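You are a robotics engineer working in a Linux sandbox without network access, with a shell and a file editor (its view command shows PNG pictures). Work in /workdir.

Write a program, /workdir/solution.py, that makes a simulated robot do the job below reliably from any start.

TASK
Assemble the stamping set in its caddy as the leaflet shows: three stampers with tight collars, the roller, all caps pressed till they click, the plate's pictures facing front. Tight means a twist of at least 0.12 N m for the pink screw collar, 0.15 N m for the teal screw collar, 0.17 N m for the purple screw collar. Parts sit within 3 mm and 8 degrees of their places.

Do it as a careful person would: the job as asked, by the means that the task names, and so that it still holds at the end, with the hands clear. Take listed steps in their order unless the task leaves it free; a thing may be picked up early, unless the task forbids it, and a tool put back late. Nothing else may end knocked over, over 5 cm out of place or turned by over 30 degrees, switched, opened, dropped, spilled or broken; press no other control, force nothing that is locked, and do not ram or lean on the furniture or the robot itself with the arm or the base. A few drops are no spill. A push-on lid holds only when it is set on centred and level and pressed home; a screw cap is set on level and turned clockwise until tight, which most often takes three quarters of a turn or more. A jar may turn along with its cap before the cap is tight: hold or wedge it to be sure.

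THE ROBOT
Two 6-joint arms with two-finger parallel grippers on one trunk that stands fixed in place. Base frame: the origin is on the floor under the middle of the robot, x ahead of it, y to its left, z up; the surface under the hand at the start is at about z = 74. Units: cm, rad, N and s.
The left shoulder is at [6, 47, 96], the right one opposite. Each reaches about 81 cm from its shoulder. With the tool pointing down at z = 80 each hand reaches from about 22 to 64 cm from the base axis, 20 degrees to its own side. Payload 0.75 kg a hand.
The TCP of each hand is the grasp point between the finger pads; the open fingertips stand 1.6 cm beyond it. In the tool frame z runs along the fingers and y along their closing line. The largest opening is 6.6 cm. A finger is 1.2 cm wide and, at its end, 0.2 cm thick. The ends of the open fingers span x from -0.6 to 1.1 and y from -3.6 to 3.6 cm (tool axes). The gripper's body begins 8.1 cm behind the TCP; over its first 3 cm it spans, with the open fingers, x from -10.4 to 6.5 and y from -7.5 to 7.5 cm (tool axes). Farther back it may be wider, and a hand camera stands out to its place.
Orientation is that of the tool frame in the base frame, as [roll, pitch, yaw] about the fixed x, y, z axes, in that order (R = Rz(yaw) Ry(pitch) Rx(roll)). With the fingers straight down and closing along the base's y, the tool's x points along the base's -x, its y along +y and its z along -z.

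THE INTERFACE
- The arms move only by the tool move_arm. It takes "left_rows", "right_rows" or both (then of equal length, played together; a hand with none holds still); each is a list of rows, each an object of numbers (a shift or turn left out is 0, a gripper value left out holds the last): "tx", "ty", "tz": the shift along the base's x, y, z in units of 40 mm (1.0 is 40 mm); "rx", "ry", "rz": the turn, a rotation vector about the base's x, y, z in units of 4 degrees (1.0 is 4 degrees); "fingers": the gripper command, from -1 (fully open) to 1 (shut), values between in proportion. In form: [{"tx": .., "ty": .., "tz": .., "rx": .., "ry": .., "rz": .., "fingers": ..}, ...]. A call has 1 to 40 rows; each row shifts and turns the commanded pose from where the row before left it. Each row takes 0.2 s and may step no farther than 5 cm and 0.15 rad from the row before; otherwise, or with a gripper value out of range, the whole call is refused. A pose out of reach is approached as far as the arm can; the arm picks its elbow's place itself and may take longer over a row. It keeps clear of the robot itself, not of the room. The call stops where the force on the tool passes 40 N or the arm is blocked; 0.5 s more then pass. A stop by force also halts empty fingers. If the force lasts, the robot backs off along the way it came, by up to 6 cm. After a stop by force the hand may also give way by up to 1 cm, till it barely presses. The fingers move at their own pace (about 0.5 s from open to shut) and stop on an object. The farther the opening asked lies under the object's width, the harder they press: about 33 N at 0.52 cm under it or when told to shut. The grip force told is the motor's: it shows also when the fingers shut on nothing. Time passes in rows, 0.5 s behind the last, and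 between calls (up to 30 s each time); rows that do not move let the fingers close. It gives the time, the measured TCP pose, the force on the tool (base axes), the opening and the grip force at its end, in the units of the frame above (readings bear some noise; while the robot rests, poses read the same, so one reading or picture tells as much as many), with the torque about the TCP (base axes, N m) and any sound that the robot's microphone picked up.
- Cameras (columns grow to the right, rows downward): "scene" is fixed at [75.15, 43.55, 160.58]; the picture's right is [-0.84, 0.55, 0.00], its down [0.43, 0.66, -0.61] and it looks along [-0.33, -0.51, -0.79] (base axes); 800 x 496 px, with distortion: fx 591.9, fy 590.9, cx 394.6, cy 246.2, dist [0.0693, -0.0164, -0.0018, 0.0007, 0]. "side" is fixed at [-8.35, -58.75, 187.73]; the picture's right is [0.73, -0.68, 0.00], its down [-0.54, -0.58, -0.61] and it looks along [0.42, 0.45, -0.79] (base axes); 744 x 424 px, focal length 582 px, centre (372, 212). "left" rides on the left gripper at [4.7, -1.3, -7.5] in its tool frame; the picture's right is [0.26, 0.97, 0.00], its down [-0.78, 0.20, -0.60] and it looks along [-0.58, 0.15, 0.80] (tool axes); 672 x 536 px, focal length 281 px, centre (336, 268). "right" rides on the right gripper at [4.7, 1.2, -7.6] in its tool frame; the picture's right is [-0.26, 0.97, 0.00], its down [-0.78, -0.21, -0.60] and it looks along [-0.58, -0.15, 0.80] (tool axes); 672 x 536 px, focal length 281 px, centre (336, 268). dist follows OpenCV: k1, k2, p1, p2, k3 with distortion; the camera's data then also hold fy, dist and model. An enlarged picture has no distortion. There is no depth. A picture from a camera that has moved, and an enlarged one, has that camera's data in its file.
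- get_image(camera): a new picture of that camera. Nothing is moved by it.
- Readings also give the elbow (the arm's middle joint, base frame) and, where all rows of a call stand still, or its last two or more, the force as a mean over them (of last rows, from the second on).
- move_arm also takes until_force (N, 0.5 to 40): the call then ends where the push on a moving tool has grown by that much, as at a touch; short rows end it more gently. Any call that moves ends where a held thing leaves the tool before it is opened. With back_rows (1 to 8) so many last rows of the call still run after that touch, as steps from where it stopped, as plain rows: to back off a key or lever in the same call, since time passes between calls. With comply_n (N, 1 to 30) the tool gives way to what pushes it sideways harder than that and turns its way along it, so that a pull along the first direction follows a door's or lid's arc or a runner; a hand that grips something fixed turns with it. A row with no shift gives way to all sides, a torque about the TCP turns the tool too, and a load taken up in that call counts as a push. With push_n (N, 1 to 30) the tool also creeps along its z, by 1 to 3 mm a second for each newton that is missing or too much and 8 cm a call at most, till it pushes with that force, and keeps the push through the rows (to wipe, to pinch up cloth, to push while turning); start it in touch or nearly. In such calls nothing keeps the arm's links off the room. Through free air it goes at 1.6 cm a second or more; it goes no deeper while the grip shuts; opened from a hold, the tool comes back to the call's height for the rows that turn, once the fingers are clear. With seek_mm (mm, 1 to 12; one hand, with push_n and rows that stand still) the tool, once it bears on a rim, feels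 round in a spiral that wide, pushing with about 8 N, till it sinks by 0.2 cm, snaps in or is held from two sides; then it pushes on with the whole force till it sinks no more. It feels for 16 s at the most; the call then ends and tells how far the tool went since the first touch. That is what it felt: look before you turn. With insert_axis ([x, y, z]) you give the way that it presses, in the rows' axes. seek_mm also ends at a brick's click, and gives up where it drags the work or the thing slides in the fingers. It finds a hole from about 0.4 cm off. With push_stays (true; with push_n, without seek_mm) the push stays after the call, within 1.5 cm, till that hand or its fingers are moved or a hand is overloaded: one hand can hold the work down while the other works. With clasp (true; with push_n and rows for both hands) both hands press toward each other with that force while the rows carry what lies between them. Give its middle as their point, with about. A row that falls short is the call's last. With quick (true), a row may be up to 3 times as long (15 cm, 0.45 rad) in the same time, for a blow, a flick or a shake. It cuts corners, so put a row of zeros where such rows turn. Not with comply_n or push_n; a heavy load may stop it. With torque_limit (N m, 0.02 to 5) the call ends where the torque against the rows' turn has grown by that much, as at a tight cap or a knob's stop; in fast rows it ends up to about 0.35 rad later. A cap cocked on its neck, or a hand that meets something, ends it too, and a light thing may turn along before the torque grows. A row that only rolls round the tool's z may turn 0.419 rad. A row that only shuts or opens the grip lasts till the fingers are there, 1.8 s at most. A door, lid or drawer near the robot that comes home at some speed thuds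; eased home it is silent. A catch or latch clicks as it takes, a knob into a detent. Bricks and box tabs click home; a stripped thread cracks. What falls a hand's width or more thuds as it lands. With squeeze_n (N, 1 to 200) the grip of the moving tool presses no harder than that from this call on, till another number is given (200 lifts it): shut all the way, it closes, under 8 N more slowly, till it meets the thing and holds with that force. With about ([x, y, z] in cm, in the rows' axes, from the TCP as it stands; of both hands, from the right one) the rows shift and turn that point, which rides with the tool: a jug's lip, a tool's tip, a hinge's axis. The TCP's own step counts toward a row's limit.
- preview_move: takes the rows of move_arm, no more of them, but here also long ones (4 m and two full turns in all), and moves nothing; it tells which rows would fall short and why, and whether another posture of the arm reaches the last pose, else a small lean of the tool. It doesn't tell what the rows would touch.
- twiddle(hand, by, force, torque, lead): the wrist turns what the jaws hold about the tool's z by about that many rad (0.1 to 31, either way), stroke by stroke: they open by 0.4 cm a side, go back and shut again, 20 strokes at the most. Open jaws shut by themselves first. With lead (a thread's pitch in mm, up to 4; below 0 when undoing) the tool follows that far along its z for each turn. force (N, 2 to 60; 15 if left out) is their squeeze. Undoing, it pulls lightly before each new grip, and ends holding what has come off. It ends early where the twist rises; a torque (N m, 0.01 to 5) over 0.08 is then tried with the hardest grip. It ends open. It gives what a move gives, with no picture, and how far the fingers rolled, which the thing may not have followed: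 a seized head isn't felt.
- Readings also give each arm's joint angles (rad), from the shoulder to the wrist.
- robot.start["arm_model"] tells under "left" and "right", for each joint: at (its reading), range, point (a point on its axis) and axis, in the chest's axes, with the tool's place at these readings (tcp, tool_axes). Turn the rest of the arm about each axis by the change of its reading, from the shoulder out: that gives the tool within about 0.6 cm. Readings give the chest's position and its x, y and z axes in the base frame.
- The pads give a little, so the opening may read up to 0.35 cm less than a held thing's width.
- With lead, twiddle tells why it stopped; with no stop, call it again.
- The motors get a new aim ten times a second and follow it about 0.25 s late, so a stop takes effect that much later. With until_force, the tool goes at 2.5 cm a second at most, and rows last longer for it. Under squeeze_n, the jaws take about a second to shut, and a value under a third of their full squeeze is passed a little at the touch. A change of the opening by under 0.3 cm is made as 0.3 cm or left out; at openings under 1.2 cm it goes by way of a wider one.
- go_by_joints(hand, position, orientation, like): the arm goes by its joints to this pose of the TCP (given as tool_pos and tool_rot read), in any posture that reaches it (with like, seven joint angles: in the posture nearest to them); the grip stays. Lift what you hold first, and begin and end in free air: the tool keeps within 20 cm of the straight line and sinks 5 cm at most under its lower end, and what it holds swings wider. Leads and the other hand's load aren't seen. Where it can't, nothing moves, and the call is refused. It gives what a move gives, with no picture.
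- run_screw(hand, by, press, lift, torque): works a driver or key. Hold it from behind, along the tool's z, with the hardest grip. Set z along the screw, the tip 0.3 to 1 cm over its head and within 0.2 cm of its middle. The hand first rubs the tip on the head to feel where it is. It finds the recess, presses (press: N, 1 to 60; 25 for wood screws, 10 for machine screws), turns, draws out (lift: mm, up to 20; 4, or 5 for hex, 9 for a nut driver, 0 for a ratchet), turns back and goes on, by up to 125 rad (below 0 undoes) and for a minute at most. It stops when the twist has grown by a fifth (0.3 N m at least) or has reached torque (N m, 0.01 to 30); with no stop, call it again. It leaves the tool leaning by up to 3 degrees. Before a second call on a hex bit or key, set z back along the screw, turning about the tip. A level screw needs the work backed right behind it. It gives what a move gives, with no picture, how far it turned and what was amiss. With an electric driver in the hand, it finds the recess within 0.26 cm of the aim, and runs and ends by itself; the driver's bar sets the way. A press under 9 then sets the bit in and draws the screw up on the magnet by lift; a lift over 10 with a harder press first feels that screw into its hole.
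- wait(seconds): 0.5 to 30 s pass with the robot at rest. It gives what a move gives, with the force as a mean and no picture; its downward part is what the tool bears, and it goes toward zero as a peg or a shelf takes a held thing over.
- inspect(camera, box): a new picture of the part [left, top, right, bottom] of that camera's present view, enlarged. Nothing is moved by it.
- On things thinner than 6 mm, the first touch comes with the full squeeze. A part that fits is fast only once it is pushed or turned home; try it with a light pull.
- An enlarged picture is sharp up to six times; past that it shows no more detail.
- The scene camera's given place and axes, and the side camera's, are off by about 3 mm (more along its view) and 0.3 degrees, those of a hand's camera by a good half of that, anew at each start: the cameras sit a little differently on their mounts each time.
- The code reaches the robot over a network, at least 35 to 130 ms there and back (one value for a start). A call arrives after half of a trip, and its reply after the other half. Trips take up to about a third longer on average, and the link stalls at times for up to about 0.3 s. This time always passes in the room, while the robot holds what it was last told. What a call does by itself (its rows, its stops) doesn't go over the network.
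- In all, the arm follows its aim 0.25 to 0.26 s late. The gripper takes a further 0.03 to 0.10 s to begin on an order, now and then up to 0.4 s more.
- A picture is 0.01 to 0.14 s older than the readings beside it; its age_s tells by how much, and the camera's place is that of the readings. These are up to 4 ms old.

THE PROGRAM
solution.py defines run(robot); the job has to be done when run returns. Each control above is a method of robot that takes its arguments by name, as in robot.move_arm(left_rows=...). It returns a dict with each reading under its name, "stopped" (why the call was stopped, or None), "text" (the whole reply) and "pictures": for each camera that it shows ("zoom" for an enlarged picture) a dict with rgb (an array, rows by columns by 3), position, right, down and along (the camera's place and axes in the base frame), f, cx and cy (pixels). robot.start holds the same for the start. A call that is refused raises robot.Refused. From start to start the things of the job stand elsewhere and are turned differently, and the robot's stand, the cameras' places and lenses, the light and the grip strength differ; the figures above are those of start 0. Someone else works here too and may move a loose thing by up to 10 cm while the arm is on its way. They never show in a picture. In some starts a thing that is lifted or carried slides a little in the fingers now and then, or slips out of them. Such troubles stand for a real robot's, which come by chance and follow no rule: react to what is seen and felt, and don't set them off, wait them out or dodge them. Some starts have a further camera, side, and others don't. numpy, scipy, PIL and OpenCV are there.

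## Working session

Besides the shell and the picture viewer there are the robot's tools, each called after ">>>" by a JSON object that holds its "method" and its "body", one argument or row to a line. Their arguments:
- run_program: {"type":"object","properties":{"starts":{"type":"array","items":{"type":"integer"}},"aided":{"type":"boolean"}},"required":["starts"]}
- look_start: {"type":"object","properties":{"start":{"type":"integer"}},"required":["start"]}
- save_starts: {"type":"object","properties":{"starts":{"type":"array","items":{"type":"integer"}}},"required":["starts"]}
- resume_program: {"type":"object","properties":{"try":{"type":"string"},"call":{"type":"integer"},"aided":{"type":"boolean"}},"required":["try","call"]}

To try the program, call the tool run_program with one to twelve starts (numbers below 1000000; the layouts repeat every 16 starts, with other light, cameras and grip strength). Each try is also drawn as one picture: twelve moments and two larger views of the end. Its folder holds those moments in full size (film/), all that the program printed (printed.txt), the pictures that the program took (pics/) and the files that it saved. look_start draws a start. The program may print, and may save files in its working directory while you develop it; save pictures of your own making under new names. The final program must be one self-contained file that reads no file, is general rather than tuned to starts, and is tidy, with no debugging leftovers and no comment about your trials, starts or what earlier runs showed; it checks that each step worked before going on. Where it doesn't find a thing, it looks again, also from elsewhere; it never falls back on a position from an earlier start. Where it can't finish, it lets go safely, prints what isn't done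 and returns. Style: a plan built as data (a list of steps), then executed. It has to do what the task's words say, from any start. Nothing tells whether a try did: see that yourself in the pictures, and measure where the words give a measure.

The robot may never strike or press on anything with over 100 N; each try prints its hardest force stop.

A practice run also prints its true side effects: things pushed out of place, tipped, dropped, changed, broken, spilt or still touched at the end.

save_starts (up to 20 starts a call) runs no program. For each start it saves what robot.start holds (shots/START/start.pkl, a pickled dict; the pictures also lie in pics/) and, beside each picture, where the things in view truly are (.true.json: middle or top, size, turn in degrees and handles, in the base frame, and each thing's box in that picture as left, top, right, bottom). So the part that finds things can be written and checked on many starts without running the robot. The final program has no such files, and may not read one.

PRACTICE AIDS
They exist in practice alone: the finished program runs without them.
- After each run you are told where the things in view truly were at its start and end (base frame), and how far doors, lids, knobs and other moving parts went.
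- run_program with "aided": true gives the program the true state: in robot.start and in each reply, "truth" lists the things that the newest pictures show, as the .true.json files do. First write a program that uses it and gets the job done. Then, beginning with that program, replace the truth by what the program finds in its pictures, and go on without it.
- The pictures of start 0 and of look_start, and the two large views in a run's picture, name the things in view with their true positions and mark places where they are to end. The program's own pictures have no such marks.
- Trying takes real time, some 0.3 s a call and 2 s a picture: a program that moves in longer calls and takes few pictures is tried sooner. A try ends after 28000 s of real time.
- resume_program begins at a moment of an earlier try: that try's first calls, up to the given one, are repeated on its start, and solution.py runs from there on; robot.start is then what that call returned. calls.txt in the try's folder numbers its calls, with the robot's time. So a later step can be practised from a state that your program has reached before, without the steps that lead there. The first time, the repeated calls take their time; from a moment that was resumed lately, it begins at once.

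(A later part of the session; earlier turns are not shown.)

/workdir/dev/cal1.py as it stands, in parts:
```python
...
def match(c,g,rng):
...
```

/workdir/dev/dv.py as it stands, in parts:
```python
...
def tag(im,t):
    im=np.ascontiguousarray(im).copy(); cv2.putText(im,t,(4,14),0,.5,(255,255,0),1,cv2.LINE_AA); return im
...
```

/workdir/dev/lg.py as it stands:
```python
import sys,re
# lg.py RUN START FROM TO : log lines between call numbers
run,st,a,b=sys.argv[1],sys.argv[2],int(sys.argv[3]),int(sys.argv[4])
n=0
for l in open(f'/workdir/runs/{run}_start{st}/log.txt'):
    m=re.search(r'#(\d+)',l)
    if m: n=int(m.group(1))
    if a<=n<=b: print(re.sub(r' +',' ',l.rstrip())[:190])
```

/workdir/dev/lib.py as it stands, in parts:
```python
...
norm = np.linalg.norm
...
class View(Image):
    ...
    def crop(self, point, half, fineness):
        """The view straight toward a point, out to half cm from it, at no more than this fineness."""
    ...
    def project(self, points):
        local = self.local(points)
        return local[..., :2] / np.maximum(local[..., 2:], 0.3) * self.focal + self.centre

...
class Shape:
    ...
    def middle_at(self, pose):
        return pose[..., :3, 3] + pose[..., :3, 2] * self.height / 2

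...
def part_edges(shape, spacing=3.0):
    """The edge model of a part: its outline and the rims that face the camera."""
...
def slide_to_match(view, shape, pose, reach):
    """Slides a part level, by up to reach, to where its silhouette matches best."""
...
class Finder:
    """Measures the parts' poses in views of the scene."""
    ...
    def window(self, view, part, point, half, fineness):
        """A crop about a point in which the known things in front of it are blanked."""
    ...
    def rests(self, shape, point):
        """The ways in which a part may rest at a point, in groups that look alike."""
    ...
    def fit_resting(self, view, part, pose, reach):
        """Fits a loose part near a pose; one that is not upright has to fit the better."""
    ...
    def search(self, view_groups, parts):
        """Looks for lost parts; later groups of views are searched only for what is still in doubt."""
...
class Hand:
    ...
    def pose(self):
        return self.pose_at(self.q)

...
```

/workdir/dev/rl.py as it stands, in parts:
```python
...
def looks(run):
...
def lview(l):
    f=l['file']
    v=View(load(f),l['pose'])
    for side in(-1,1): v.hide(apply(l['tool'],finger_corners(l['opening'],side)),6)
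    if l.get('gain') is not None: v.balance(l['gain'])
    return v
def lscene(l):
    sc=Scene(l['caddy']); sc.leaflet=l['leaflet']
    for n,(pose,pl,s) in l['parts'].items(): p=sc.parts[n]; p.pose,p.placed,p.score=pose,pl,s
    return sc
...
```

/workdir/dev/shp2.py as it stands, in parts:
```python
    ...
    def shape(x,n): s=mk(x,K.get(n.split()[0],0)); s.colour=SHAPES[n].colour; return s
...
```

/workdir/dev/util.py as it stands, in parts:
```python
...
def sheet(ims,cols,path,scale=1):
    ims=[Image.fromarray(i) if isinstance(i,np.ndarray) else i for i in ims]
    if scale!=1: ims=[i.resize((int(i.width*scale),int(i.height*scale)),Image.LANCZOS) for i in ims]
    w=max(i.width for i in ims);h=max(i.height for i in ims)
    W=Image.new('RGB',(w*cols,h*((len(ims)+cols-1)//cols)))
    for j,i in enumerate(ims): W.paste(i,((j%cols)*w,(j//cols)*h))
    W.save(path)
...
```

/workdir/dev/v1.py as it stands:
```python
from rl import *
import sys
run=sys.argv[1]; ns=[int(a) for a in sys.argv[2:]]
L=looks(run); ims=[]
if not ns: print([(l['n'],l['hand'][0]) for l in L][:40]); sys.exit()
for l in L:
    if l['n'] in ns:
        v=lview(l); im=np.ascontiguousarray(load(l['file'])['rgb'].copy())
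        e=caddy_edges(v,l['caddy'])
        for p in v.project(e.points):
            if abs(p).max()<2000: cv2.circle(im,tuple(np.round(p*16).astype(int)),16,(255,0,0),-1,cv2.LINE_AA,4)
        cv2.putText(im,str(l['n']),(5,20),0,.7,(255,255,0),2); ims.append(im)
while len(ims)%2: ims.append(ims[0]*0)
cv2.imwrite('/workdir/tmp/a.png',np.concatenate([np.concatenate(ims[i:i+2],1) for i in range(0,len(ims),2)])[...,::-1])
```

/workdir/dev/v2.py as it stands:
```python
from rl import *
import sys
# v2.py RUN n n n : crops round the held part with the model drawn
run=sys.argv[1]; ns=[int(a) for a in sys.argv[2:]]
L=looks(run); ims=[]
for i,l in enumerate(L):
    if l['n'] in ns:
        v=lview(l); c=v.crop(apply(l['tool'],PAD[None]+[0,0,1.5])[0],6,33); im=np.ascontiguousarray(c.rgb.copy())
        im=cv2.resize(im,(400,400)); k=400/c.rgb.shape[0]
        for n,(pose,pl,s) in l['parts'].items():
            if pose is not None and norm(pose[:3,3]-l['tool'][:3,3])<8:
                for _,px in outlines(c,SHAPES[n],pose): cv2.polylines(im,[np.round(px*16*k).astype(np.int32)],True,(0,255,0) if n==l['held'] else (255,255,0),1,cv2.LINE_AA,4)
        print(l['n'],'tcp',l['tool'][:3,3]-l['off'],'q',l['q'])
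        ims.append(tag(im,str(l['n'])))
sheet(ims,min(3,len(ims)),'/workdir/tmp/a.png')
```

View /workdir/runs/027_start54/film.png

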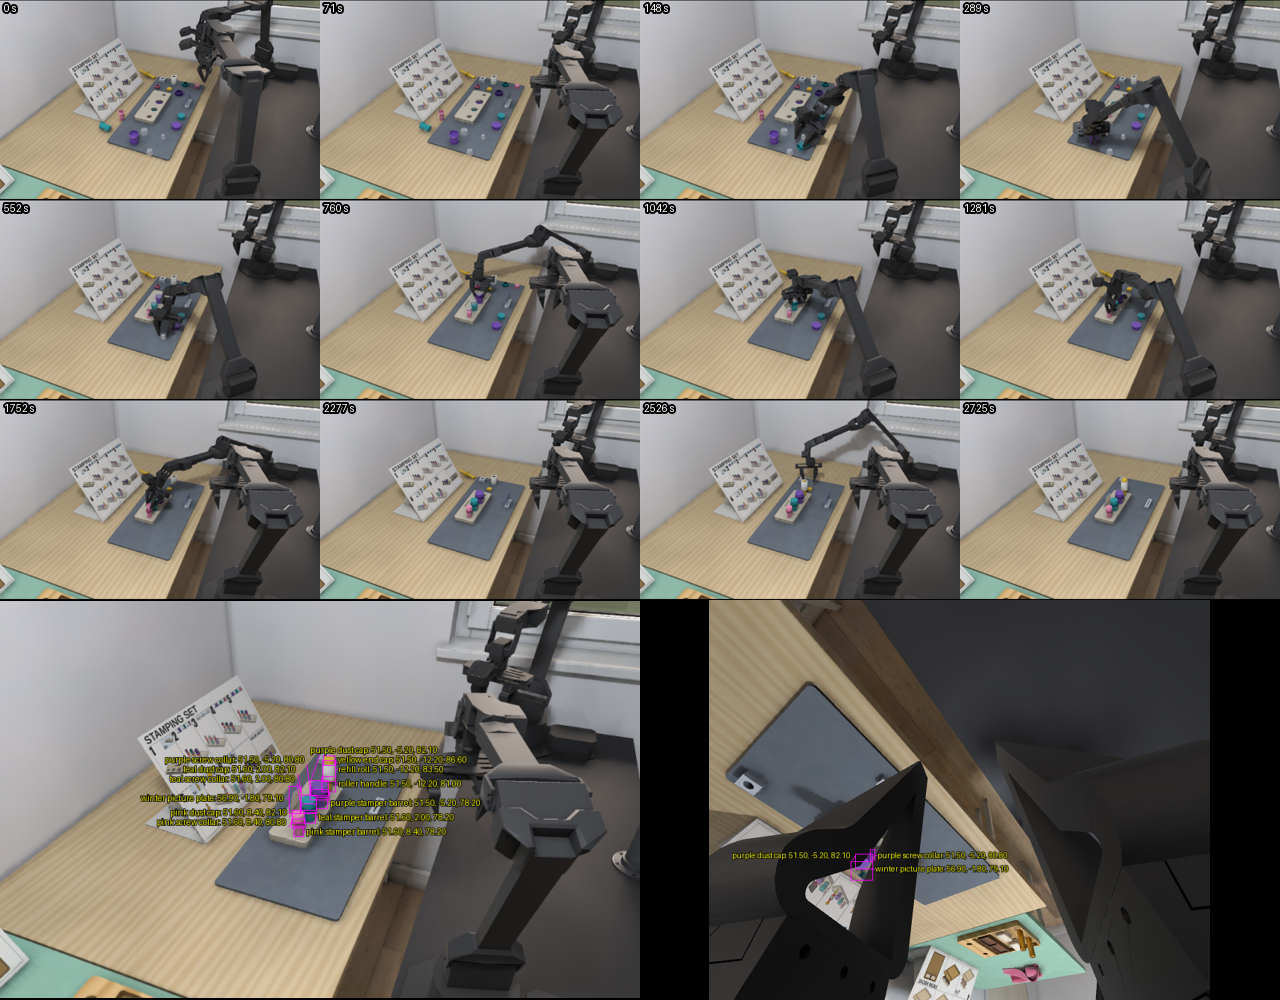

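```bash
cd /workdir/dev; python v1.py 027_start54 1652 1657 1683 1690; cd ..; for s in 49 51 55 56 58 63; do echo == $s; grep -A40 "STEP 22" runs/027_start$s/log.txt | grep -E "place|INS|check_seated|truth" | cut -c1-150; done
```

```text
== 49
  place seat left tilt 36 az -90 camz -0.6 q [-0.64  1.03  0.83 -0.61  0.96  1.17]
  #1329 INS plate seat 1.44 F [-10.   8.   5.] | 39 d17,-13
  place seat left tilt 34 az -90 camz -0.6 q [-0.65  1.04  0.8  -0.58  0.98  1.14]
  #1345 INS plate seat 0.19 F [-11.   8.   3.] | 19 d5,-1 | 43 d3,-11 | 29 d0,-2
  #1350 check_seated plate s0.92 sup0.92 moved [ 0.09  0.12 -0.08]  err [ 0.13  0.13 -0.09] tilt 3/2
  => truth [52.0, -1.5, 78.6] tilt 2 yaw -90.0 off seat [-0.2  0.  -0. ]
== 51
  place seat right tilt 30 az 91 camz -0.5 q [ 0.5   1.05  0.76  0.53  1.1  -1.3 ]
  #1343 INS plate seat 0.15 F [-16. -10.   7.] | -40 d6,-33 | -8 d-5,-7 | 25 d2,0
  #1348 check_seated plate s0.96 sup0.96 moved [ 0.01 -0.11 -0.01]  err [ 0.08 -0.08 -0.01] tilt 3/2
  => truth [57.0, -6.5, 78.6] tilt 2 yaw -91.0 off seat [-0.2  -0.01 -0.  ]
== 55
  place seat right tilt 7 az 83 camz -0.1 q [ 0.66  0.94  0.9   0.07  1.17 -0.93]
  #1549 INS plate seat 0.10 F [3. 1. 8.] | -2 d5,-4 | 13 d-5,9 | 20 d5,2
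  #1554 check_seated plate s0.91 sup0.91 moved [ 0.11  0.09 -0.04]  err [ 0.04  0.18 -0.04] tilt 0/2
  => truth [52.3, -11.6, 78.6] tilt 2 yaw -90.0 off seat [ 0.1  -0.09 -0.  ]
== 56
  place seat right tilt 22 az 90 camz -0.4 q [ 0.65  1.02  0.76  0.34  1.13 -1.01]
  #1494 INS plate seat 0.07 F [10.  8.  9.] | -0 d-9,7 | 10 d1,-3 | 17 d12,4
  #1499 check_seated plate s0.94 sup0.94 moved [-0.06  0.01  0.03]  err [ 0.09 -0.08  0.03] tilt 1/0
  => truth [52.1, -6.4, 78.6] tilt 0 yaw -90.0 off seat [-0.1   0.11 -0.  ]
== 58
  place seat left tilt 22 az -89 camz -0.4 q [-0.77  0.98  0.86 -0.29  1.07  0.95]
  #1293 INS plate seat 1.63 F [ 8. -5. 10.] | 58 d47,-1
  place seat left tilt 20 az -90 camz -0.3 q [-0.78  1.    0.8  -0.26  1.12  0.92]
  #1313 INS plate seat 0.27 F [-13.  13.   4.] | 21 d9,-4 | 5 d-5,-13 | 37 d14,-9
  #1318 check_seated plate s0.97 sup0.97 moved [-0.01  0.02 -0.03]  err [ 0.1   0.01 -0.03] tilt 0/0
  => truth [47.1, -1.5, 78.6] tilt 0 yaw -90.0 off seat [-0.1 -0.  -0. ]
== 63
  place seat right tilt 15 az 89 camz -0.3 q [ 0.69  1.    0.78  0.18  1.13 -0.93]
  #1328 INS plate seat 0.15 F [-5. -6.  4.] | 9 d4,-9 | 29 d4,16 | 25 d8,8
  #1333 check_seated plate s0.93 sup0.93 moved [0.12 0.11 0.03]  err [0.16 0.16 0.03] tilt 1/2
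  => truth [52.0, -6.6, 78.6] tilt 2 yaw -91.0 off seat [-0.01 -0.05 -0.  ]
```

View /workdir/tmp/a.png

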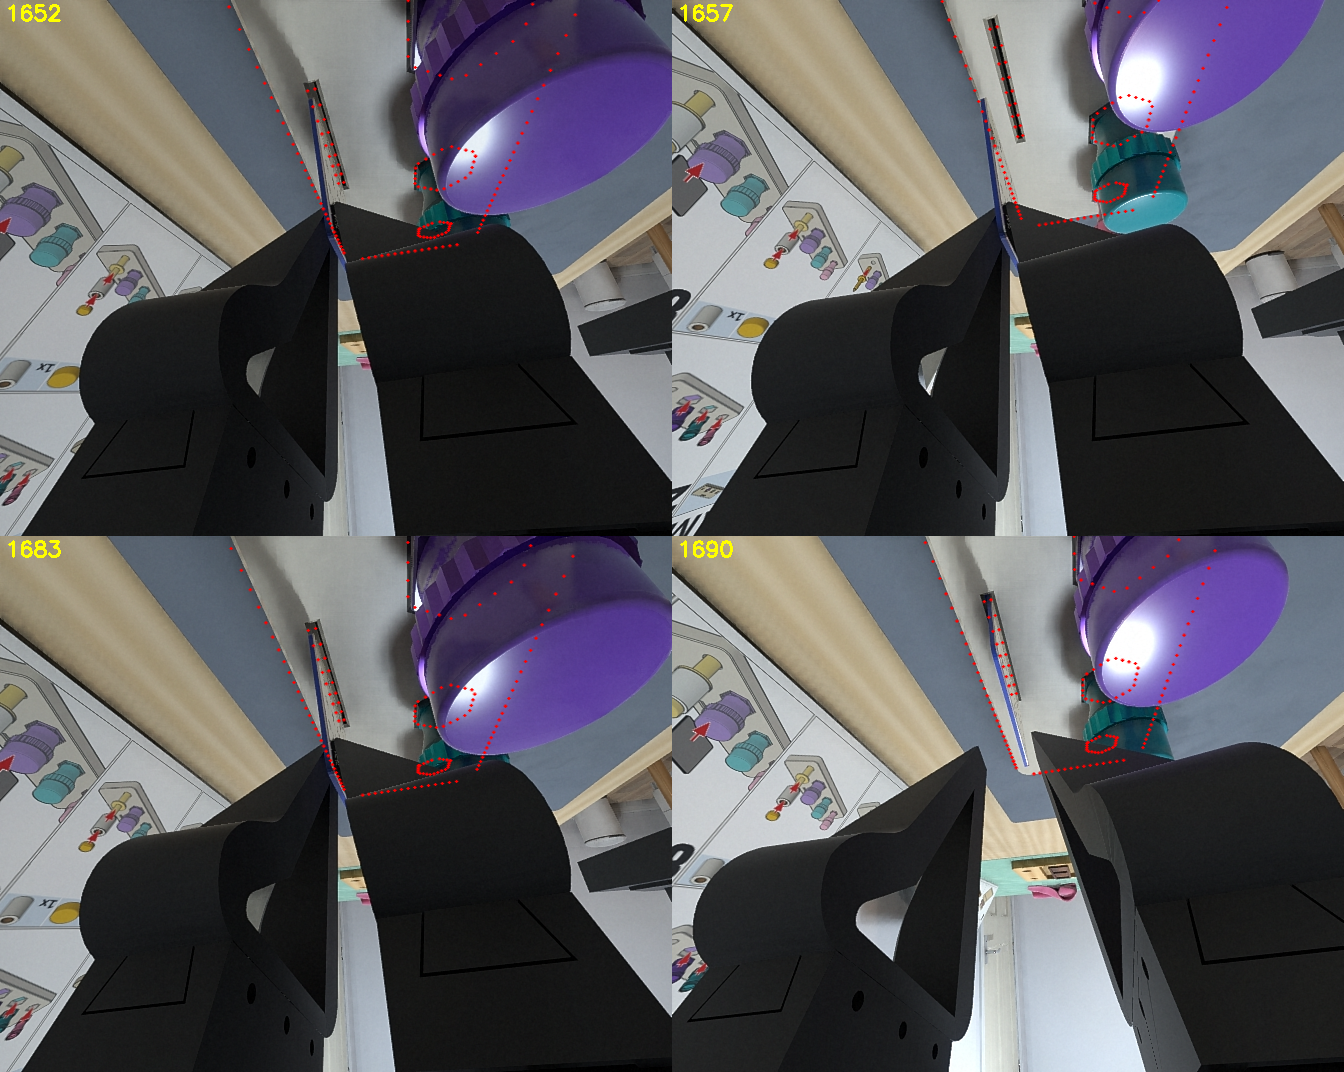

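```bash
cd /workdir; grep -n -E "STEP|TROUBLE|heard|slid" runs/027_start57/log.txt | cut -c1-170 | head -30; python dev/lg.py 027 57 60 175 | grep -v -E "restate|not registered" | head -70
```

```text
6:STEP 0 put purple barrel #61 t66
33:   #151 caddy slid [ 0.13 -0.23 -0.02  0.    0.    0.  ]
88: TROUBLE #320 the purple barrel does not go in
94:STEP 1 put teal barrel #341 t529
119:STEP 2 put pink barrel #419 t658
122: TROUBLE #425 the pink barrel is not where it was
130:STEP 0 put purple barrel #444 t675
144: TROUBLE #464 stopped in row 4 (left hand): the held thing left the tool; the commanded pose is now the measured one
152:STEP 2 put pink barrel #485 t722
155: TROUBLE #491 the pink barrel is not where it was
163:STEP 0 put purple barrel #510 t747
195:STEP 2 put pink barrel #594 t876
198: TROUBLE #600 the pink barrel is not where it was
208:STEP 2 put pink barrel #619 t893
211: TROUBLE #625 the pink barrel is not where it was
 #61 survey 190s caddy [48.27 -7.5 77.2 ] leaflet [66.91 1.08]
 teal barrel [61.94 23.72 76.53] s0.68 az 71 err [-0.13 -0.08 -0.07] tilt 0/0 dyaw 6
 teal jelly [27.44 27.5 75.16] s0.63 az -41 err [-0.43 -0.1 -0.04] tilt 0/0
 purple barrel [37.36 26.31 76.38] s0.70 az 83 err [-0.11 0.21 -0.62] tilt 12/15 dyaw 3
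 handle [ 55.24 -45.5 75.92] s0.88 az -89 err [0.17 0. 0.02] tilt 80/80
STEP 0 put purple barrel #61 t66
 grasp left tilt 25 az 87 camz -0.4 q [-0.74 0.56 1.81 0.37 1.09 -2.47] h4.4 rise 2.7 1 1.9s
 #67 locate s0.70 [37.34 26.28 76.86] err [-0.13 0.18 -0.14] tilt 17/15 dyaw -0
 grasp left tilt 20 az 82 camz -0.3 q [-0.71 0.49 1.88 0.34 0.98 -2.39] h4.4 rise 2.9 1 1.6s
 #73 locate s0.70 [37.36 26.21 76.9 ] err [-0.11 0.12 -0.1 ] tilt 17/15 dyaw -1
 #81 held s0.67 sup0.65 w4.03 foot [3.04 0.03 4.25] err [ 0.03 0.11 -0.02] tilt 17/15 dyaw -1
 #83 held s0.28 sup0.08 w3.96 foot [3.04 0.03 4.25] err [-0.17 -0.53 1.96] tilt 17/0 dyaw 0
 place seat left tilt 37 az -62 camz -0.6 q [-0.93 1.08 0.78 -0.16 0.64 0.2 ]
 #88 held s0.32 sup0.15 w3.96 foot [2.98 0.04 4.27] err [-0.53 0.94 1.73] tilt 1/17 dyaw 1
 land 4 [-0.02 -0.15 0.76] trim [ -8. -28. -12. -9. -12. 2.]
 #97 held s0.27 sup0.09 w4.00 foot [2.98 0.04 4.27] err [-0.41 0.95 1.46] tilt 1/16 dyaw 2
 land 4 [ 0.06 -0.22 0.58] trim [-11. -30. -22. -6. -3. 2.]
 #106 held s0.34 sup0.19 w4.00 foot [2.84 0.08 4.33] err [-0.38 0.65 1.26] tilt 2/13 dyaw 2
 land 4 [ 0.14 -0.15 0.53] trim [-11. -30. -21. -9. -4. 2.]
 #115 held s0.35 sup0.10 w4.00 foot [2.87 0.05 4.32] err [-0.53 0.87 1.17] tilt 0/18 dyaw 1
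 land 4 [ 0.12 -0.16 0.5 ] trim [-12. -30. -25. -7. -0. -2.]
 #124 held s0.41 sup0.17 w4.00 foot [2.87 0.02 4.34] err [-0.65 0.98 1.13] tilt 1/20 dyaw 1
 #133 held s0.41 sup0.13 w4.00 foot [ 2.84 -0.01 4.35] err [-0.72 0.93 1.13] tilt 1/22 dyaw 2
 #133 insert from [-0.05 -0.17 2.53] [-0.4 0.3 0.2] true [ 0.68 -1.09 1.4 ]
 #134 INS purple barrel seat 2.60 F [-11. 10. 26.] | 155 d18,-56
 #137 held s0.50 sup0.31 w4.00 foot [3.46 0. 3.94] err [-0.79 1.22 1. ] tilt 12/21 dyaw 1
 place seat left tilt 48 az -61 camz -0.7 q [-0.92 0.98 1.06 -0.43 0.27 0.47]
 #142 held s0.52 sup0.31 w4.00 foot [3.1 0.04 4.62] err [-0.69 0.88 0.47] tilt 7/32
 #151 caddy slid [ 0.13 -0.23 -0.02 0. 0. 0. ]
 #151 held s0.49 sup0.33 w4.00 foot [ 3.5 -0.09 4.18] err [-0.82 1.03 0.81] tilt 4/21 dyaw 1
 #154 held s0.52 sup0.33 w4.00 foot [ 3. -0.14 5.12] err [-0.62 0.57 0.39] tilt 12/23 dyaw 1
 land 4 [-0.26 0.01 -0.12] trim [ -2. -8. 5. -5. -19. 5.]
 #163 held s0.35 sup0.23 w4.00 foot [ 3.1 -0.17 5.07] err [-0.31 0.08 0.59] tilt 1/3 dyaw 1
 land 4 [ 0.21 0.17 -0.02] trim [ -5. -9. 11. 0. -18. -5.]
 #172 held s0.59 sup0.59 w4.00 foot [ 3.88 -0.03 5.17] err [-0.11 -0.17 -0.03] tilt 11/13 dyaw -0
```

```bash
cd /workdir/dev; python v2.py 027_start57 73 81 83 88 97 172; sed -n 76,84p ../runs/027_start57/calls.txt | cut -c1-200
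```

```text
73 tcp [37.54 27.4  82.61] q [-0.71  0.43  1.87  0.32  1.06 -2.36]
81 tcp [37.69 27.33 79.53] q [-0.71  0.5   1.88  0.34  0.98 -2.39]
83 tcp [37.69 27.2  81.51] q [-0.71  0.45  1.87  0.33  1.03 -2.37]
88 tcp [ 46.21 -10.49  84.53] q [-0.93  1.03  0.75 -0.15  0.71  0.19]
97 tcp [ 46.54 -10.29  83.66] q [-0.93  1.04  0.75 -0.15  0.7   0.18]
172 tcp [46.85 -9.79 83.56] q [-0.92  1.1   0.61 -0.12  0.85  0.16]
76 120.7 s move_arm
77 122.9 s move_arm
78 124.4 s move_arm
79 125.6 s move_arm
80 127.2 s move_arm
81 127.3 s get_image
82 130.3 s move_arm
83 130.4 s get_image
84 132.1 s move_arm
```

View /workdir/tmp/a.png

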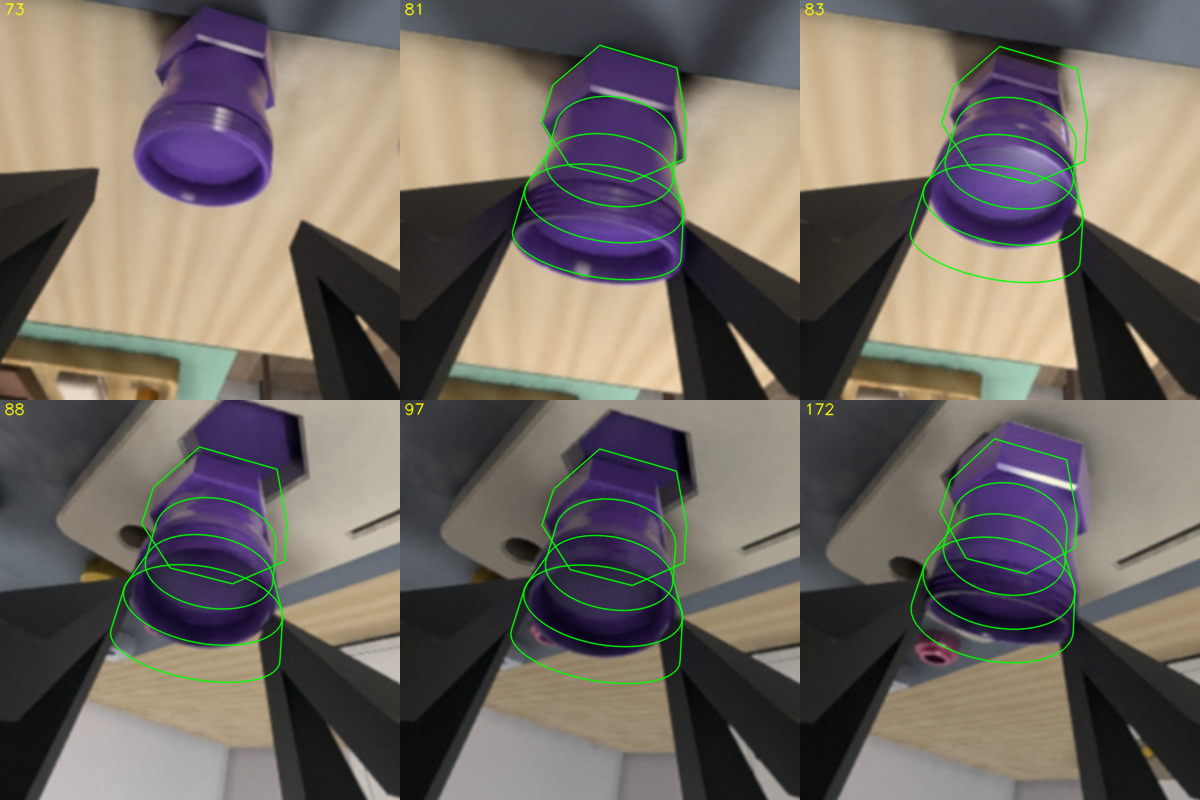

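```bash
cd /workdir; cat > dev/slides.py <<'E'
import sys,re,glob,numpy as np
for run in sys.argv[1:]:
  for f in sorted(glob.glob(f'/workdir/runs/{run}_start*/log.txt')):
    s=re.search(r'start(\d+)',f).group(1); prev=None; part=None; ins=False; shown=0
    for l in open(f):
        m=re.match(r'STEP \d+ \w+ (.*) #',l)
        if m: part=m.group(1); prev=None; shown=0
        if 'grasp' in l: prev=None; shown=0
        if 'INS' in l: ins=True
        if 'left the tool' in l and 'STOP' in l: print(run,s,part,'LEFT',l.split()[0])
        m=re.search(r'#(\d+) held s(\S+) sup(\S+) w(\S+) foot \[(.*?)\]\s+err \[(.*?)\] tilt (\d+)/(\d+)',l)
        if m:
            foot=np.array(m.group(5).split(),float); e=np.array(m.group(6).split(),float); sc=float(m.group(2))
            cur=(foot,e,sc,int(m.group(7)),int(m.group(8)))
            if prev and shown<2 and (np.linalg.norm(foot-prev[0])>.3 or abs(e[2]-prev[1][2])>.35 or abs(cur[3]-cur[4])>7):
                shown+=1
                print(run,s,part,'#'+m.group(1),'afterINS' if ins else '','s%.2f->%.2f'%(prev[2],sc),'dfoot',(foot-prev[0]).round(2),'err',e,'tilt %d/%d'%cur[3:])
            prev=cur; ins=False
E
python dev/slides.py 023 024 025 026 027 | cut -c1-170
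```

```text
024 32 teal barrel #99  s0.67->0.66 dfoot [ 0.33  0.04 -0.44] err [-0.06  0.04  0.21] tilt 5/6
024 32 pink collar #802  s0.90->0.50 dfoot [0.06 0.02 0.02] err [-0.03  0.18  0.04] tilt 1/15
024 32 pink collar #805  s0.50->0.98 dfoot [ 0.07  0.   -0.34] err [0.04 0.09 0.15] tilt 16/16
024 35 purple collar #466  s0.70->0.54 dfoot [0.19 0.03 0.16] err [-0.23 -0.18 -0.13] tilt 1/13
024 35 purple collar #469  s0.54->0.56 dfoot [-0.01  0.01  0.  ] err [-0.25 -0.13 -0.11] tilt 0/12
024 35 handle #1352  s0.88->0.78 dfoot [-0.28 -0.04  0.6 ] err [ 0.11 -0.24 -0.17] tilt 3/4
024 37 teal barrel #81  s0.79->0.71 dfoot [ 0.51 -0.01 -0.33] err [-0.06 -0.11  0.14] tilt 90/87
024 37 pink collar #775  s0.82->0.69 dfoot [0.   0.   0.01] err [0.16 0.16 0.53] tilt 1/3
024 37 pink collar #832  s0.63->0.55 dfoot [ 0.   -0.01  0.01] err [ 0.04 -0.   -0.01] tilt 1/13
024 37 pink collar #835  s0.55->0.56 dfoot [0.   0.   0.01] err [-0.06  0.04  0.05] tilt 0/14
024 38 teal barrel #106  s0.40->0.59 dfoot [ 0.51 -0.04 -0.31] err [ 0.75 -0.93  0.29] tilt 84/88
024 38 teal barrel #111  s0.59->0.79 dfoot [-0.09 -0.13 -0.47] err [ 0.5  -0.29  1.08] tilt 90/94
024 38 teal barrel #144  s0.61->0.73 dfoot [ 0.46  0.12 -0.64] err [-0.05 -1.07  1.23] tilt 95/88
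024 38 teal barrel #158  s0.75->0.77 dfoot [ 0.31 -0.02 -0.28] err [ 0.47 -0.29  0.87] tilt 4/10
024 38 pink barrel #297  s0.88->0.84 dfoot [0.03 0.   0.  ] err [-0.29 -1.42  0.8 ] tilt 1/2
024 38 pink barrel #315  s0.86->0.86 dfoot [ 0.38 -0.03 -0.44] err [-0.26 -1.4   0.95] tilt 5/5
024 38 teal barrel #582  s0.75->0.73 dfoot [ 0.38  0.01 -0.73] err [ 0.38 -0.36  0.91] tilt 6/16
024 38 teal barrel #591  s0.73->0.54 dfoot [ 0.17 -0.07 -1.41] err [ 0.9  -0.38  0.92] tilt 17/45
024 38 purple barrel #747  s0.34->0.36 dfoot [0.01 0.   0.  ] err [ 0.91 -0.9  -0.66] tilt 0/3
024 38 purple barrel #752  s0.36->0.55 dfoot [ 0.22 -0.09 -0.3 ] err [ 0.5  -0.64 -0.65] tilt 1/3
024 38 teal barrel #841  s0.72->0.94 dfoot [ 0.1  -0.01 -0.02] err [ 0.11 -0.44  1.22] tilt 85/91
024 38 teal barrel #857  s0.94->0.65 dfoot [-0.08  0.01  0.11] err [ 0.25 -0.44  0.63] tilt 85/86
024 39 teal jelly #351  s0.58->0.70 dfoot [ 0.1  -0.05 -0.29] err [-0.04 -0.05  0.19] tilt 1/1
024 39 teal jelly #363  s0.70->0.41 dfoot [-0.01 -0.03  0.  ] err [-0.12 -0.    0.12] tilt 1/12
024 40 pink jelly #337  s0.80->0.79 dfoot [0.04 0.   0.35] err [-0.03 -0.05  0.11] tilt 1/1
024 40 pink cap #1032  s0.74->0.89 dfoot [-0.51 -0.1  -0.02] err [ 0.37  0.39 -0.42] tilt 2/40
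024 40 pink cap #1041  s0.89->0.69 dfoot [ 0.02 -0.03  0.01] err [ 0.29  0.26 -0.48] tilt 8/31
024 40 teal barrel #1304  s0.35->0.18 dfoot [0. 0. 0.] err [ 1.92 -0.67  2.68] tilt 9/18
024 40 teal barrel #1309  s0.18->0.44 dfoot [-0.5   0.07 -0.28] err [-0.54  0.64  3.08] tilt 0/18
024 40 teal barrel LEFT #1343
024 40 teal barrel LEFT #1498
024 40 handle #1736  s0.74->0.74 dfoot [-0.06  0.2   0.02] err [0.17 0.16 0.46] tilt 1/2
024 40 handle #1739  s0.74->0.74 dfoot [ 0.08 -0.19 -0.02] err [ 0.16  0.15 -0.06] tilt 1/1
024 40 plate #1908  s0.93->0.78 dfoot [ 1.01  0.02 -2.05] err [ 0.32  0.25 -0.06] tilt 18/23
024 40 plate #1911  s0.78->0.93 dfoot [ 0.49  0.04 -0.16] err [ 0.25  0.19 -0.16] tilt 10/9
024 41 pink jelly #377  s0.75->0.72 dfoot [-0.04 -0.02 -0.04] err [-0.24  0.04  0.21] tilt 0/21
024 41 pink jelly #380  s0.72->0.78 dfoot [ 0.2   0.01 -0.02] err [-0.2   0.09  0.21] tilt 11/21
024 42 pink barrel #223  s0.73->0.77 dfoot [ 0.41  0.   -0.2 ] err [ 0.19 -0.06 -0.04] tilt 6/4
024 42 pink barrel #226  s0.77->0.64 dfoot [-0.28  0.02  0.19] err [ 0.42 -0.   -0.1 ] tilt 4/6
024 42 teal jelly #351  s0.62->0.37 dfoot [ 0.35  0.02 -0.02] err [-0.07 -0.1   0.24] tilt 7/15
024 42 teal jelly #354  s0.37->0.59 dfoot [-0.23 -0.04  0.2 ] err [0.06 0.05 0.05] tilt 7/8
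024 43 teal barrel #79  s0.62->0.92 dfoot [-0.21 -0.01  0.29] err [ 0.55  0.11 -0.26] tilt 97/88
024 43 teal barrel #84  s0.92->0.75 dfoot [ 0.05  0.02 -0.04] err [ 0.2  -0.51 -0.17] tilt 87/78
024 45 teal barrel #188  s0.69->0.68 dfoot [ 0.31  0.03 -0.15] err [-0.21  1.18  0.39] tilt 5/2
024 45 teal barrel #203  s0.67->0.66 dfoot [ 0.25  0.   -0.27] err [-0.16  1.31  0.51] tilt 7/3
024 45 teal barrel #372  s0.67->0.71 dfoot [ 0.36  0.02 -0.24] err [-0.2   1.2   0.48] tilt 5/3
024 45 teal barrel #387  s0.70->0.79 dfoot [ 0.39  0.01 -0.45] err [-0.28  1.27  0.59] tilt 8/5
024 45 teal barrel #546  s0.66->0.82 dfoot [ 0.36 -0.02 -0.33] err [-0.41  1.3   0.47] tilt 8/11
024 45 teal barrel #599  s0.69->0.65 dfoot [ 0.29  0.   -0.17] err [-0.19  1.19  0.38] tilt 3/1
024 45 teal barrel #619  s0.57->0.50 dfoot [-0.03  0.02  0.01] err [-0.16  1.56  0.29] tilt 0/8
024 45 teal barrel #873  s0.70->0.70 dfoot [-0.65 -0.04  0.29] err [0.23 0.97 0.56] tilt 9/9
024 45 purple jelly #973  s0.77->0.73 dfoot [-0.09  0.02 -0.29] err [-0.06  0.88  0.69] tilt 1/1
024 46 handle #1003  s0.83->0.88 dfoot [ 0.55  0.05 -0.01] err [ 0.15  0.05 -0.1 ] tilt 1/2
025 35 purple barrel #171  s0.81->0.77 dfoot [0.47 0.05 0.42] err [ 0.01 -0.06  0.14] tilt 2/2
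025 35 pink barrel #603  s0.82->0.76 dfoot [ 0.31  0.   -0.17] err [-0.04 -0.02  0.07] tilt 3/3
025 39 purple barrel #322  s0.62->0.49 dfoot [ 0.16 -0.13 -0.45] err [0.15 0.04 0.2 ] tilt 9/6
025 39 purple collar #837  s0.67->0.68 dfoot [-0.22 -0.08  0.04] err [-0.37  0.23  0.07] tilt 16/2
025 39 purple collar #846  s0.68->0.65 dfoot [-0.01 -0.01  0.01] err [-0.39  0.24  0.15] tilt 0/14
025 39 teal collar #1021  s0.75->0.79 dfoot [-0.03 -0.07 -0.19] err [0.23 0.15 0.12] tilt 18/2
025 39 teal collar #1026  s0.79->0.73 dfoot [0.01 0.02 0.01] err [0.03 0.3  0.22] tilt 0/16
026 36 teal barrel #250  s0.68->0.69 dfoot [-0.83  0.07  0.68] err [ 0.08  0.48 -0.05] tilt 8/7
026 36 teal barrel #318  s0.62->0.60 dfoot [-0.1  -0.1   0.04] err [-0.67  0.86  0.64] tilt 2/10
026 36 teal barrel #327  s0.60->0.59 dfoot [-0.31 -0.08  0.05] err [-0.7   0.75  0.73] tilt 3/5
026 36 teal barrel #561  s0.69->0.78 dfoot [ 0.41 -0.03 -0.36] err [-0.1 -0.2  0.1] tilt 5/4
026 36 teal barrel #580  s0.76->0.81 dfoot [ 0.3   0.03 -0.28] err [-0.04 -0.18  0.02] tilt 2/4
026 41 pink barrel #103  s0.70->0.78 dfoot [-0.31  0.04  0.25] err [-0.04  0.    0.06] tilt 4/4
026 41 pink barrel #533  s0.78->0.81 dfoot [ 0.35  0.03 -0.02] err [ 0.11 -0.14  0.07] tilt 5/4
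026 43 purple barrel #236  s0.76->0.74 dfoot [-0.43 -0.01  0.24] err [ 0.11 -0.11  0.19] tilt 2/7
027 48 teal barrel #99 afterINS s0.63->0.74 dfoot [ 0.32 -0.12 -0.42] err [0.03 0.04 0.13] tilt 1/3
027 49 teal barrel #152 afterINS s0.74->0.79 dfoot [ 0.42 -0.01 -0.29] err [ 0.1  -0.08  0.05] tilt 5/3
027 50 pink barrel #337 afterINS s0.69->0.57 dfoot [ 0.43  0.06 -0.43] err [0.01 0.05 0.13] tilt 4/7
027 51 pink barrel #216 afterINS s0.74->0.86 dfoot [ 0.47  0.01 -0.07] err [ 0.04 -0.07  0.01] tilt 8/6
027 52 teal barrel #203 afterINS s0.71->0.75 dfoot [ 0.38  0.05 -0.4 ] err [0.03 0.16 0.09] tilt 5/3
027 52 pink collar LEFT #797
027 52 pink collar #843  s0.75->0.71 dfoot [-0.02  0.02  0.  ] err [-0.02 -0.31  0.9 ] tilt 2/180
027 52 pink collar #848  s0.71->0.72 dfoot [ 0.   -0.01  0.01] err [0.04 0.04 0.55] tilt 1/177
027 54 pink cap #1289  s0.84->0.94 dfoot [0.03 0.   0.02] err [-0.05  0.06 -0.07] tilt 1/1
027 56 purple barrel #98 afterINS s0.74->0.77 dfoot [ 0.36 -0.01 -0.13] err [ 0.04 -0.1  -0.04] tilt 2/9
027 56 purple barrel #130 afterINS s0.73->0.73 dfoot [ 0.19 -0.03 -0.07] err [ 0.05 -0.14 -0.16] tilt 3/13
027 56 pink barrel #367  s0.87->0.83 dfoot [-0.01  0.04  0.01] err [-0.21  0.38  0.87] tilt 1/1
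027 56 pink barrel #372  s0.83->0.84 dfoot [ 0.04 -0.02 -0.1 ] err [0.14 0.18 0.09] tilt 2/1
027 57 purple barrel #83  s0.67->0.28 dfoot [0. 0. 0.] err [-0.17 -0.53  1.96] tilt 17/0
027 57 purple barrel #88  s0.28->0.32 dfoot [-0.06  0.01  0.02] err [-0.53  0.94  1.73] tilt 1/17
027 57 purple barrel LEFT #463
027 57 purple barrel #558 afterINS s0.47->0.59 dfoot [ 0.29 -0.06 -0.18] err [-0.03 -0.12  0.03] tilt 2/5
```

```bash
cd /workdir; python dev/lg.py 027 57 444 486 | grep -v -E "restate|not registered|genexpr" | head -40; echo; python dev/lg.py 027 52 765 860 | grep -v -E "restate|not registered|genexpr"; sed -n 788,799p runs/027_start52/calls.txt; grep -n -B12 -A3 "#1032 held" runs/024_start40/log.txt | cut -c1-150
```

```text
 #444 survey 7s caddy [48.4 -7.73 77.2 ] leaflet [66.91 1.08]
 teal jelly [27.44 27.51 75.16] s0.63 az -0 err [-0.43 -0.09 -0.04] tilt 0/0
 purple barrel [37.35 26.42 76.94] s0.77 az 85 err [-0.12 0.42 -0.06] tilt 17/15 dyaw -0
 handle [ 55.24 -45.5 75.92] s0.88 az -89 err [0.17 0. 0.02] tilt 80/80
STEP 0 put purple barrel #444 t675
 grasp left tilt 21 az 81 camz -0.4 q [-0.71 0.48 1.89 0.34 0.99 -2.4 ] h4.4 rise 2.9 1 0.8s
 #450 locate s0.77 [37.44 26.15 76.78] err [-0.03 0.16 -0.22] tilt 17/15 dyaw -1
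 grasp left tilt 21 az 81 camz -0.4 q [-0.71 0.49 1.88 0.34 0.99 -2.39] h4.4 rise 2.9 1 0.5s
 #454 locate s0.77 [37.45 26.14 76.83] err [-0.02 0.14 -0.17] tilt 17/15 dyaw -1
 #458 down [-0.09 0.18 -0.18] [-0.71 0.5 1.87 0.34 0.99 -2.4 ] F [-2.7 2.6 2.7]
 #460 held s0.69 sup0.67 w4.03 foot [ 3.18 -0.01 4.09] err [-0.04 0.1 -0.09] tilt 17/15 dyaw -1
 #462 held s0.68 sup0.65 w4.03 foot [3.18 0. 4.08] err [ 0.02 0.17 -0.07] tilt 16/15 dyaw -1
 place seat left tilt 37 az -62 camz -0.6 q [-0.93 1.1 0.72 -0.16 0.66 0.2 ]
 #463 move_arm STOP stopped in row 4 (left hand): the held thing left the tool; the commanded pose is now the measured one
 TROUBLE #464 stopped in row 4 (left hand): the held thing left the tool; the commanded pose is now the measured one
 #485 survey 12s caddy [48.4 -7.73 77.2 ] leaflet [66.91 1.08]
 teal jelly [27.44 27.5 75.16] s0.62 az -5 err [-0.43 -0.1 -0.04] tilt 0/0
 purple barrel [42.06 34.21 76.02] s0.83 az 62 err [-0.11 0.02 0.02] tilt 85/87
 handle [ 55.24 -45.5 75.92] s0.88 az -89 err [0.17 0. 0.02] tilt 80/80
STEP 2 put pink barrel #485 t722
 grasp left tilt 22 az 9 camz -0.4 q [-0.68 0.69 1.48 0.4 0.74 -1.13] h4.4 rise 2.3 1 1.1s

 #767 locate s0.96 [ 59.43 -20. 75.67] err [-0.02 0. 0.07] tilt 0/0
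 #771 down [0.23 0.17 0.29] [ 0.56 0.82 1.45 -0.81 0.45 1.3 ] F [0.8 0.8 4. ]
 #773 held s0.90 sup0.84 w3.13 foot [ 1.6 -0.04 1.67] err [ 0.06 0. -0.02] tilt 2/2
 #775 held s0.93 sup0.88 w3.13 foot [ 1.6 -0.02 1.67] err [ 0.06 -0. 0.09] tilt 2/2
 place seat right tilt 38 az 53 camz -0.6 q [ 0.85 1.13 0.6 0.12 0.74 -0.13]
 #780 held s0.91 sup0.86 w3.13 foot [ 1.6 -0.02 1.68] err [0.06 0.04 0.14] tilt 1/1
 #780 stray pink barrel s0.80 sup0.84 moved [0.01 0.04 0.03] err [0.07 0.03 0.03] tilt 2/0 dyaw -1
 land 4 [-0.02 -0.17 -0.2 ] trim [ 1. -1. 12. 1. -9. -2.]
 #789 held s0.87 sup0.78 w3.10 foot [ 1.67 -0.03 1.7 ] err [ 0.08 -0.01 0.19] tilt 0/2
 #789 stray pink barrel s0.76 sup0.74 moved [0.01 0.04 0.03] err [0.07 0.02 0.03] tilt 2/0 dyaw -0
 #797 MOVED pink jelly [51.6, 8.4, 81.2] 0 -> [51.4, 8.0, 81.3] 5
 #797 move_arm STOP stopped in row 10 (right hand): the held thing left the tool; the commanded pose is now the measured one
 TROUBLE #798 stopped in row 10 (right hand): the held thing left the tool; the commanded pose is now the measured one
 #800 MOVED pink jelly [51.5, 8.0, 81.3] 5 -> [51.7, 8.4, 81.2] 0
 #819 survey 2s caddy [53.75 -2.3 77.2 ] leaflet [73.48 0.23]
STEP 10 put pink collar #819 t1240
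 grasp left tilt 7 az 129 camz -0.0 q [-1.08 1.15 0.64 -0.12 1.44 1.84] h1.1 rise 2.2 1 0.4s
 #825 locate s0.76 [31.82 -4.84 74.96] err [-0.22 -0.54 0.16] tilt 7/180
 grasp left tilt 13 az 2 camz -0.2 q [-1.16 0.96 1.04 0.14 1.06 -0.69] h1.1 rise 2.2 1 0.4s
 grasp left tilt 13 az 2 camz -0.2 q [-1.16 0.96 1.04 0.14 1.06 -0.69] h1.1 rise 2.2 1 0.4s
 #831 caddy slid [ 0.3 -0.65 0.09 -0. -0. 0. ]
 #831 locate s0.76 [32.36 -4.67 75.32] err [ 0.31 -0.37 0.52] tilt 4/180
 grasp left tilt 18 az -10 camz -0.3 q [-1.17 0.89 1.19 0.25 0.9 -1.06] h0.9 rise 2.3 1 0.4s
 #835 locate s0.76 [32.01 -4.64 75.66] err [-0.03 -0.34 0.86] tilt 3/180
 #839 down [ 0.31 -0.24 0.24] [-1.17 0.87 1.2 0.27 0.89 -1.09] F [-3.9 9.6 2. ]
 #841 held s0.75 sup0.80 w3.16 foot [1.25 0.01 1.88] err [-0.01 -0.43 0.87] tilt 2/180
 #843 held s0.71 sup0.74 w3.16 foot [1.23 0.03 1.88] err [-0.02 -0.31 0.9 ] tilt 2/180
 place seat left tilt 21 az -17 camz -0.4 q [-0.72 0.77 1.19 0.11 0.82 -0.46]
 #848 held s0.72 sup0.69 w3.16 foot [1.23 0.02 1.89] err [0.04 0.04 0.55] tilt 1/177
 #848 stray pink barrel s0.20 sup0.06 moved [ 0.01 -0. 0.01] err [ 0.36 -0.76 0.01] tilt 1/0 dyaw -0
 #851 MOVED pink jelly [52.1, 8.4, 81.2] 6 -> [51.8, 8.8, 81.2] 5
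 land 4 [ 0.24 -0.32 0.76] trim [-17. -27. -16. 1. -0. 1.]
 #857 held s0.70 sup0.71 w3.13 foot [1.21 0.02 1.89] err [ 0.07 -0.01 0.32] tilt 1/175
 #857 stray pink barrel s0.20 sup0.06 moved [-0. -0. 0.] err [ 0.01 -0.87 -0.1 ] tilt 0/9 dyaw -0
 #858 MOVED pink jelly [52.4, 8.8, 81.2] 10 -> [51.9, 9.1, 81.2] 9
 #859 MOVED pink jelly [51.9, 9.1, 81.2] 9 -> [52.3, 8.8, 81.2] 9
 #860 MOVED pink jelly [52.3, 8.8, 81.2] 9 -> [51.9, 9.1, 81.2] 8
 land 4 [0.29 0.15 0.65] trim [-15. -30. -16. 3. -13. 5.]
788 1209.1 s move_arm
789 1209.2 s get_image
790 1210.5 s move_arm
791 1212.4 s move_arm
792 1214.1 s move_arm
793 1217.1 s move_arm
794 1218.4 s move_arm
795 1221.4 s move_arm
796 1222.9 s move_arm
797 1225.7 s move_arm
798 1226.5 s go_by_joints
799 1227.4 s move_arm
281-  #1015 held s0.97 sup0.96 w2.76 foot [0.83 0.06 2.  ]  err [ 0.3  -0.08  0.04] tilt 1/1
282-  place seat right tilt 21 az 65 camz -0.4 q [ 0.86  0.97  0.81  0.12  1.   -0.3 ]
283-  #1020 held s0.87 sup0.94 w2.76 foot [0.83 0.05 1.98]  err [0.24 0.15 0.04] tilt 0/2
284-  #1020 line_up pink collar s0.61 sup0.78 moved [0.1  0.   0.01]  err [0.15 0.1  0.07] tilt 0/0
285-  #1023 held s0.74 sup1.00 w2.76 foot [0.75 0.06 2.02]  err [0.02 0.05 0.01] tilt 8/2
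286-  #1023 line_up pink collar s0.68 sup0.92 moved [-0.11  0.01 -0.01]  err [0.02 0.11 0.06] tilt 1/0
287-   #1024 MOVED pink barrel [46.4, 3.2, 78.2] 0 -> [46.1, 2.9, 78.3] 14
288-   #1024 MOVED pink jelly [46.4, 3.2, 81.2] 0 -> [45.7, 2.2, 81.3] 16
289-   #1024 MOVED pink collar [46.4, 3.2, 80.8] 0 -> [45.8, 2.3, 80.9] 14
290-   #1026 MOVED pink collar [45.9, 2.3, 80.9] 14 -> [45.5, 2.0, 80.9] 17
291-     land 4 [-1.57 -2.17 -1.95] trim [-15. -30.  30.  -6. -30.   4.]
292-   #1032 look right: not registered
293:  #1032 held s0.89 sup1.00 w2.76 foot [ 0.24 -0.04  2.  ]  err [ 0.37  0.39 -0.42] tilt 2/40
294-  #1032 line_up pink collar s0.00 sup0.00 moved [0. 0. 0.]  err [ 0.92  1.11 -0.04] tilt 1/13
295-   #1033 MOVED teal jelly [46.1, -3.3, 81.2] 0 -> [46.2, -3.9, 81.4] 7
296-   #1033 MOVED teal collar [46.1, -3.3, 80.8] 0 -> [46.2, -3.8, 80.9] 7
```

```bash
cd /workdir/dev; cat dv.py | head -40; cat > ud.py <<'E'
from rl import *
import sys
# ud.py RUN part n...: score of each rest group near the truth
run,name=sys.argv[1:3]; ns=[int(a) for a in sys.argv[3:]]
ims=[]
for l in looks(run):
    if l['n'] in ns:
        v=lview(l); sc=lscene(l); F=Finder(sc); p=sc.parts[name]; p.berths=[]; t=l['truth'][name]; pt=np.array(t['centre'])+l['off']
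        coarse=F.window(v,p,pt,p.shape.extent+4.5,9); row=[]
        for g in F.rests(p.shape,pt):
            m=max((slide_to_match(coarse,p.shape,q,2.0) for q in g),key=lambda s:-s.score*-1)
            s=F.fit_resting(v,p,m.pose,.6)
            print(l['n'],'truth tilt',t['tilt'],'coarse %.2f'%m.score,'s %.2f sup %.2f'%(s.score,s.support),'tilt %.0f'%np.degrees(np.arccos(s.pose[2,2])),p.shape.middle_at(s.pose)-pt)
            c=v.crop(pt,4,33); im=cv2.resize(c.rgb,(300,300)); k=300/c.rgb.shape[0]
            e=part_edges(p.shape)(c,s.pose)
            for q in c.project(e.points): cv2.circle(im,tuple(np.round((q+.5)*k*16).astype(int)),16,(0,255,0),-1,cv2.LINE_AA,4)
            row.append(tag(im,'%d %.2f'%(l['n'],s.score)))
        ims+=(row+[im*0]*4)[:4]
sheet(ims,4,'/workdir/tmp/a.png')
E
python ud.py 027_start52 "pink collar" 825 831 835
```

```text
from lib import *
import pickle,time,glob,json
from util import load,truth,sheet
np.set_printoptions(precision=2,suppress=True,linewidth=200)
def dots(im,uv,col=(0,255,0),r=1.):
    for u in np.clip(uv,-1e3,1e4): cv2.circle(im,(int(u[0]*16),int(u[1]*16)),int(16*r),col,-1,cv2.LINE_AA,4)
    return im
def shot(s,cam='scene'):
    p=pickle.load(open(f'/workdir/shots/{s}/start.pkl','rb'))['pictures'][cam]
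    return View(p,upright_pose(camera_of(p)))
def pics(run):
    P=pickle.load(open(glob.glob(f'/workdir/runs/{run:03d}_*/pics.pkl')[0],'rb'))
    for p in P: p['pic']['rgb']=cv2.imdecode(p['pic']['png'],1)
    return P
def tag(im,t):
    im=np.ascontiguousarray(im).copy(); cv2.putText(im,t,(4,14),0,.5,(255,255,0),1,cv2.LINE_AA); return im
def rpics(d):
    P=pickle.load(open(f'/workdir/runs/{d}/pics.pkl','rb'))
    for p in P: p['pic']['rgb']=cv2.imdecode(p['pic']['png'],1)
    return P
825 truth tilt 180 coarse 0.81 s 0.72 sup 0.64 tilt 3 [-0.1  -0.46  0.33]
825 truth tilt 180 coarse 0.56 s 0.49 sup 0.50 tilt 85 [ 0.48 -0.33  0.77]
825 truth tilt 180 coarse 0.88 s 0.76 sup 0.80 tilt 177 [ 0.01 -0.44  0.07]
825 truth tilt 180 coarse 0.75 s 0.68 sup 0.68 tilt 15 [-0.29 -0.51  0.35]
831 truth tilt 180 coarse 0.68 s 0.54 sup 0.51 tilt 6 [ 0.68 -0.31  0.11]
831 truth tilt 180 coarse 0.74 s 0.59 sup 0.56 tilt 92 [-0.11 -0.34  0.63]
831 truth tilt 180 coarse 0.82 s 0.74 sup 0.81 tilt 179 [ 0.05 -0.33  0.25]
831 truth tilt 180 coarse 0.72 s 0.63 sup 0.56 tilt 13 [ 0.11 -0.3   0.46]
835 truth tilt 180 coarse 0.69 s 0.54 sup 0.46 tilt 4 [ 0.43 -0.28  0.35]
835 truth tilt 180 coarse 0.77 s 0.58 sup 0.51 tilt 88 [-0.72 -0.32  0.94]
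835 truth tilt 180 coarse 0.83 s 0.75 sup 0.83 tilt 178 [-0.06 -0.34  0.35]
835 truth tilt 180 coarse 0.70 s 0.67 sup 0.62 tilt 15 [-0.02 -0.33  0.55]
```

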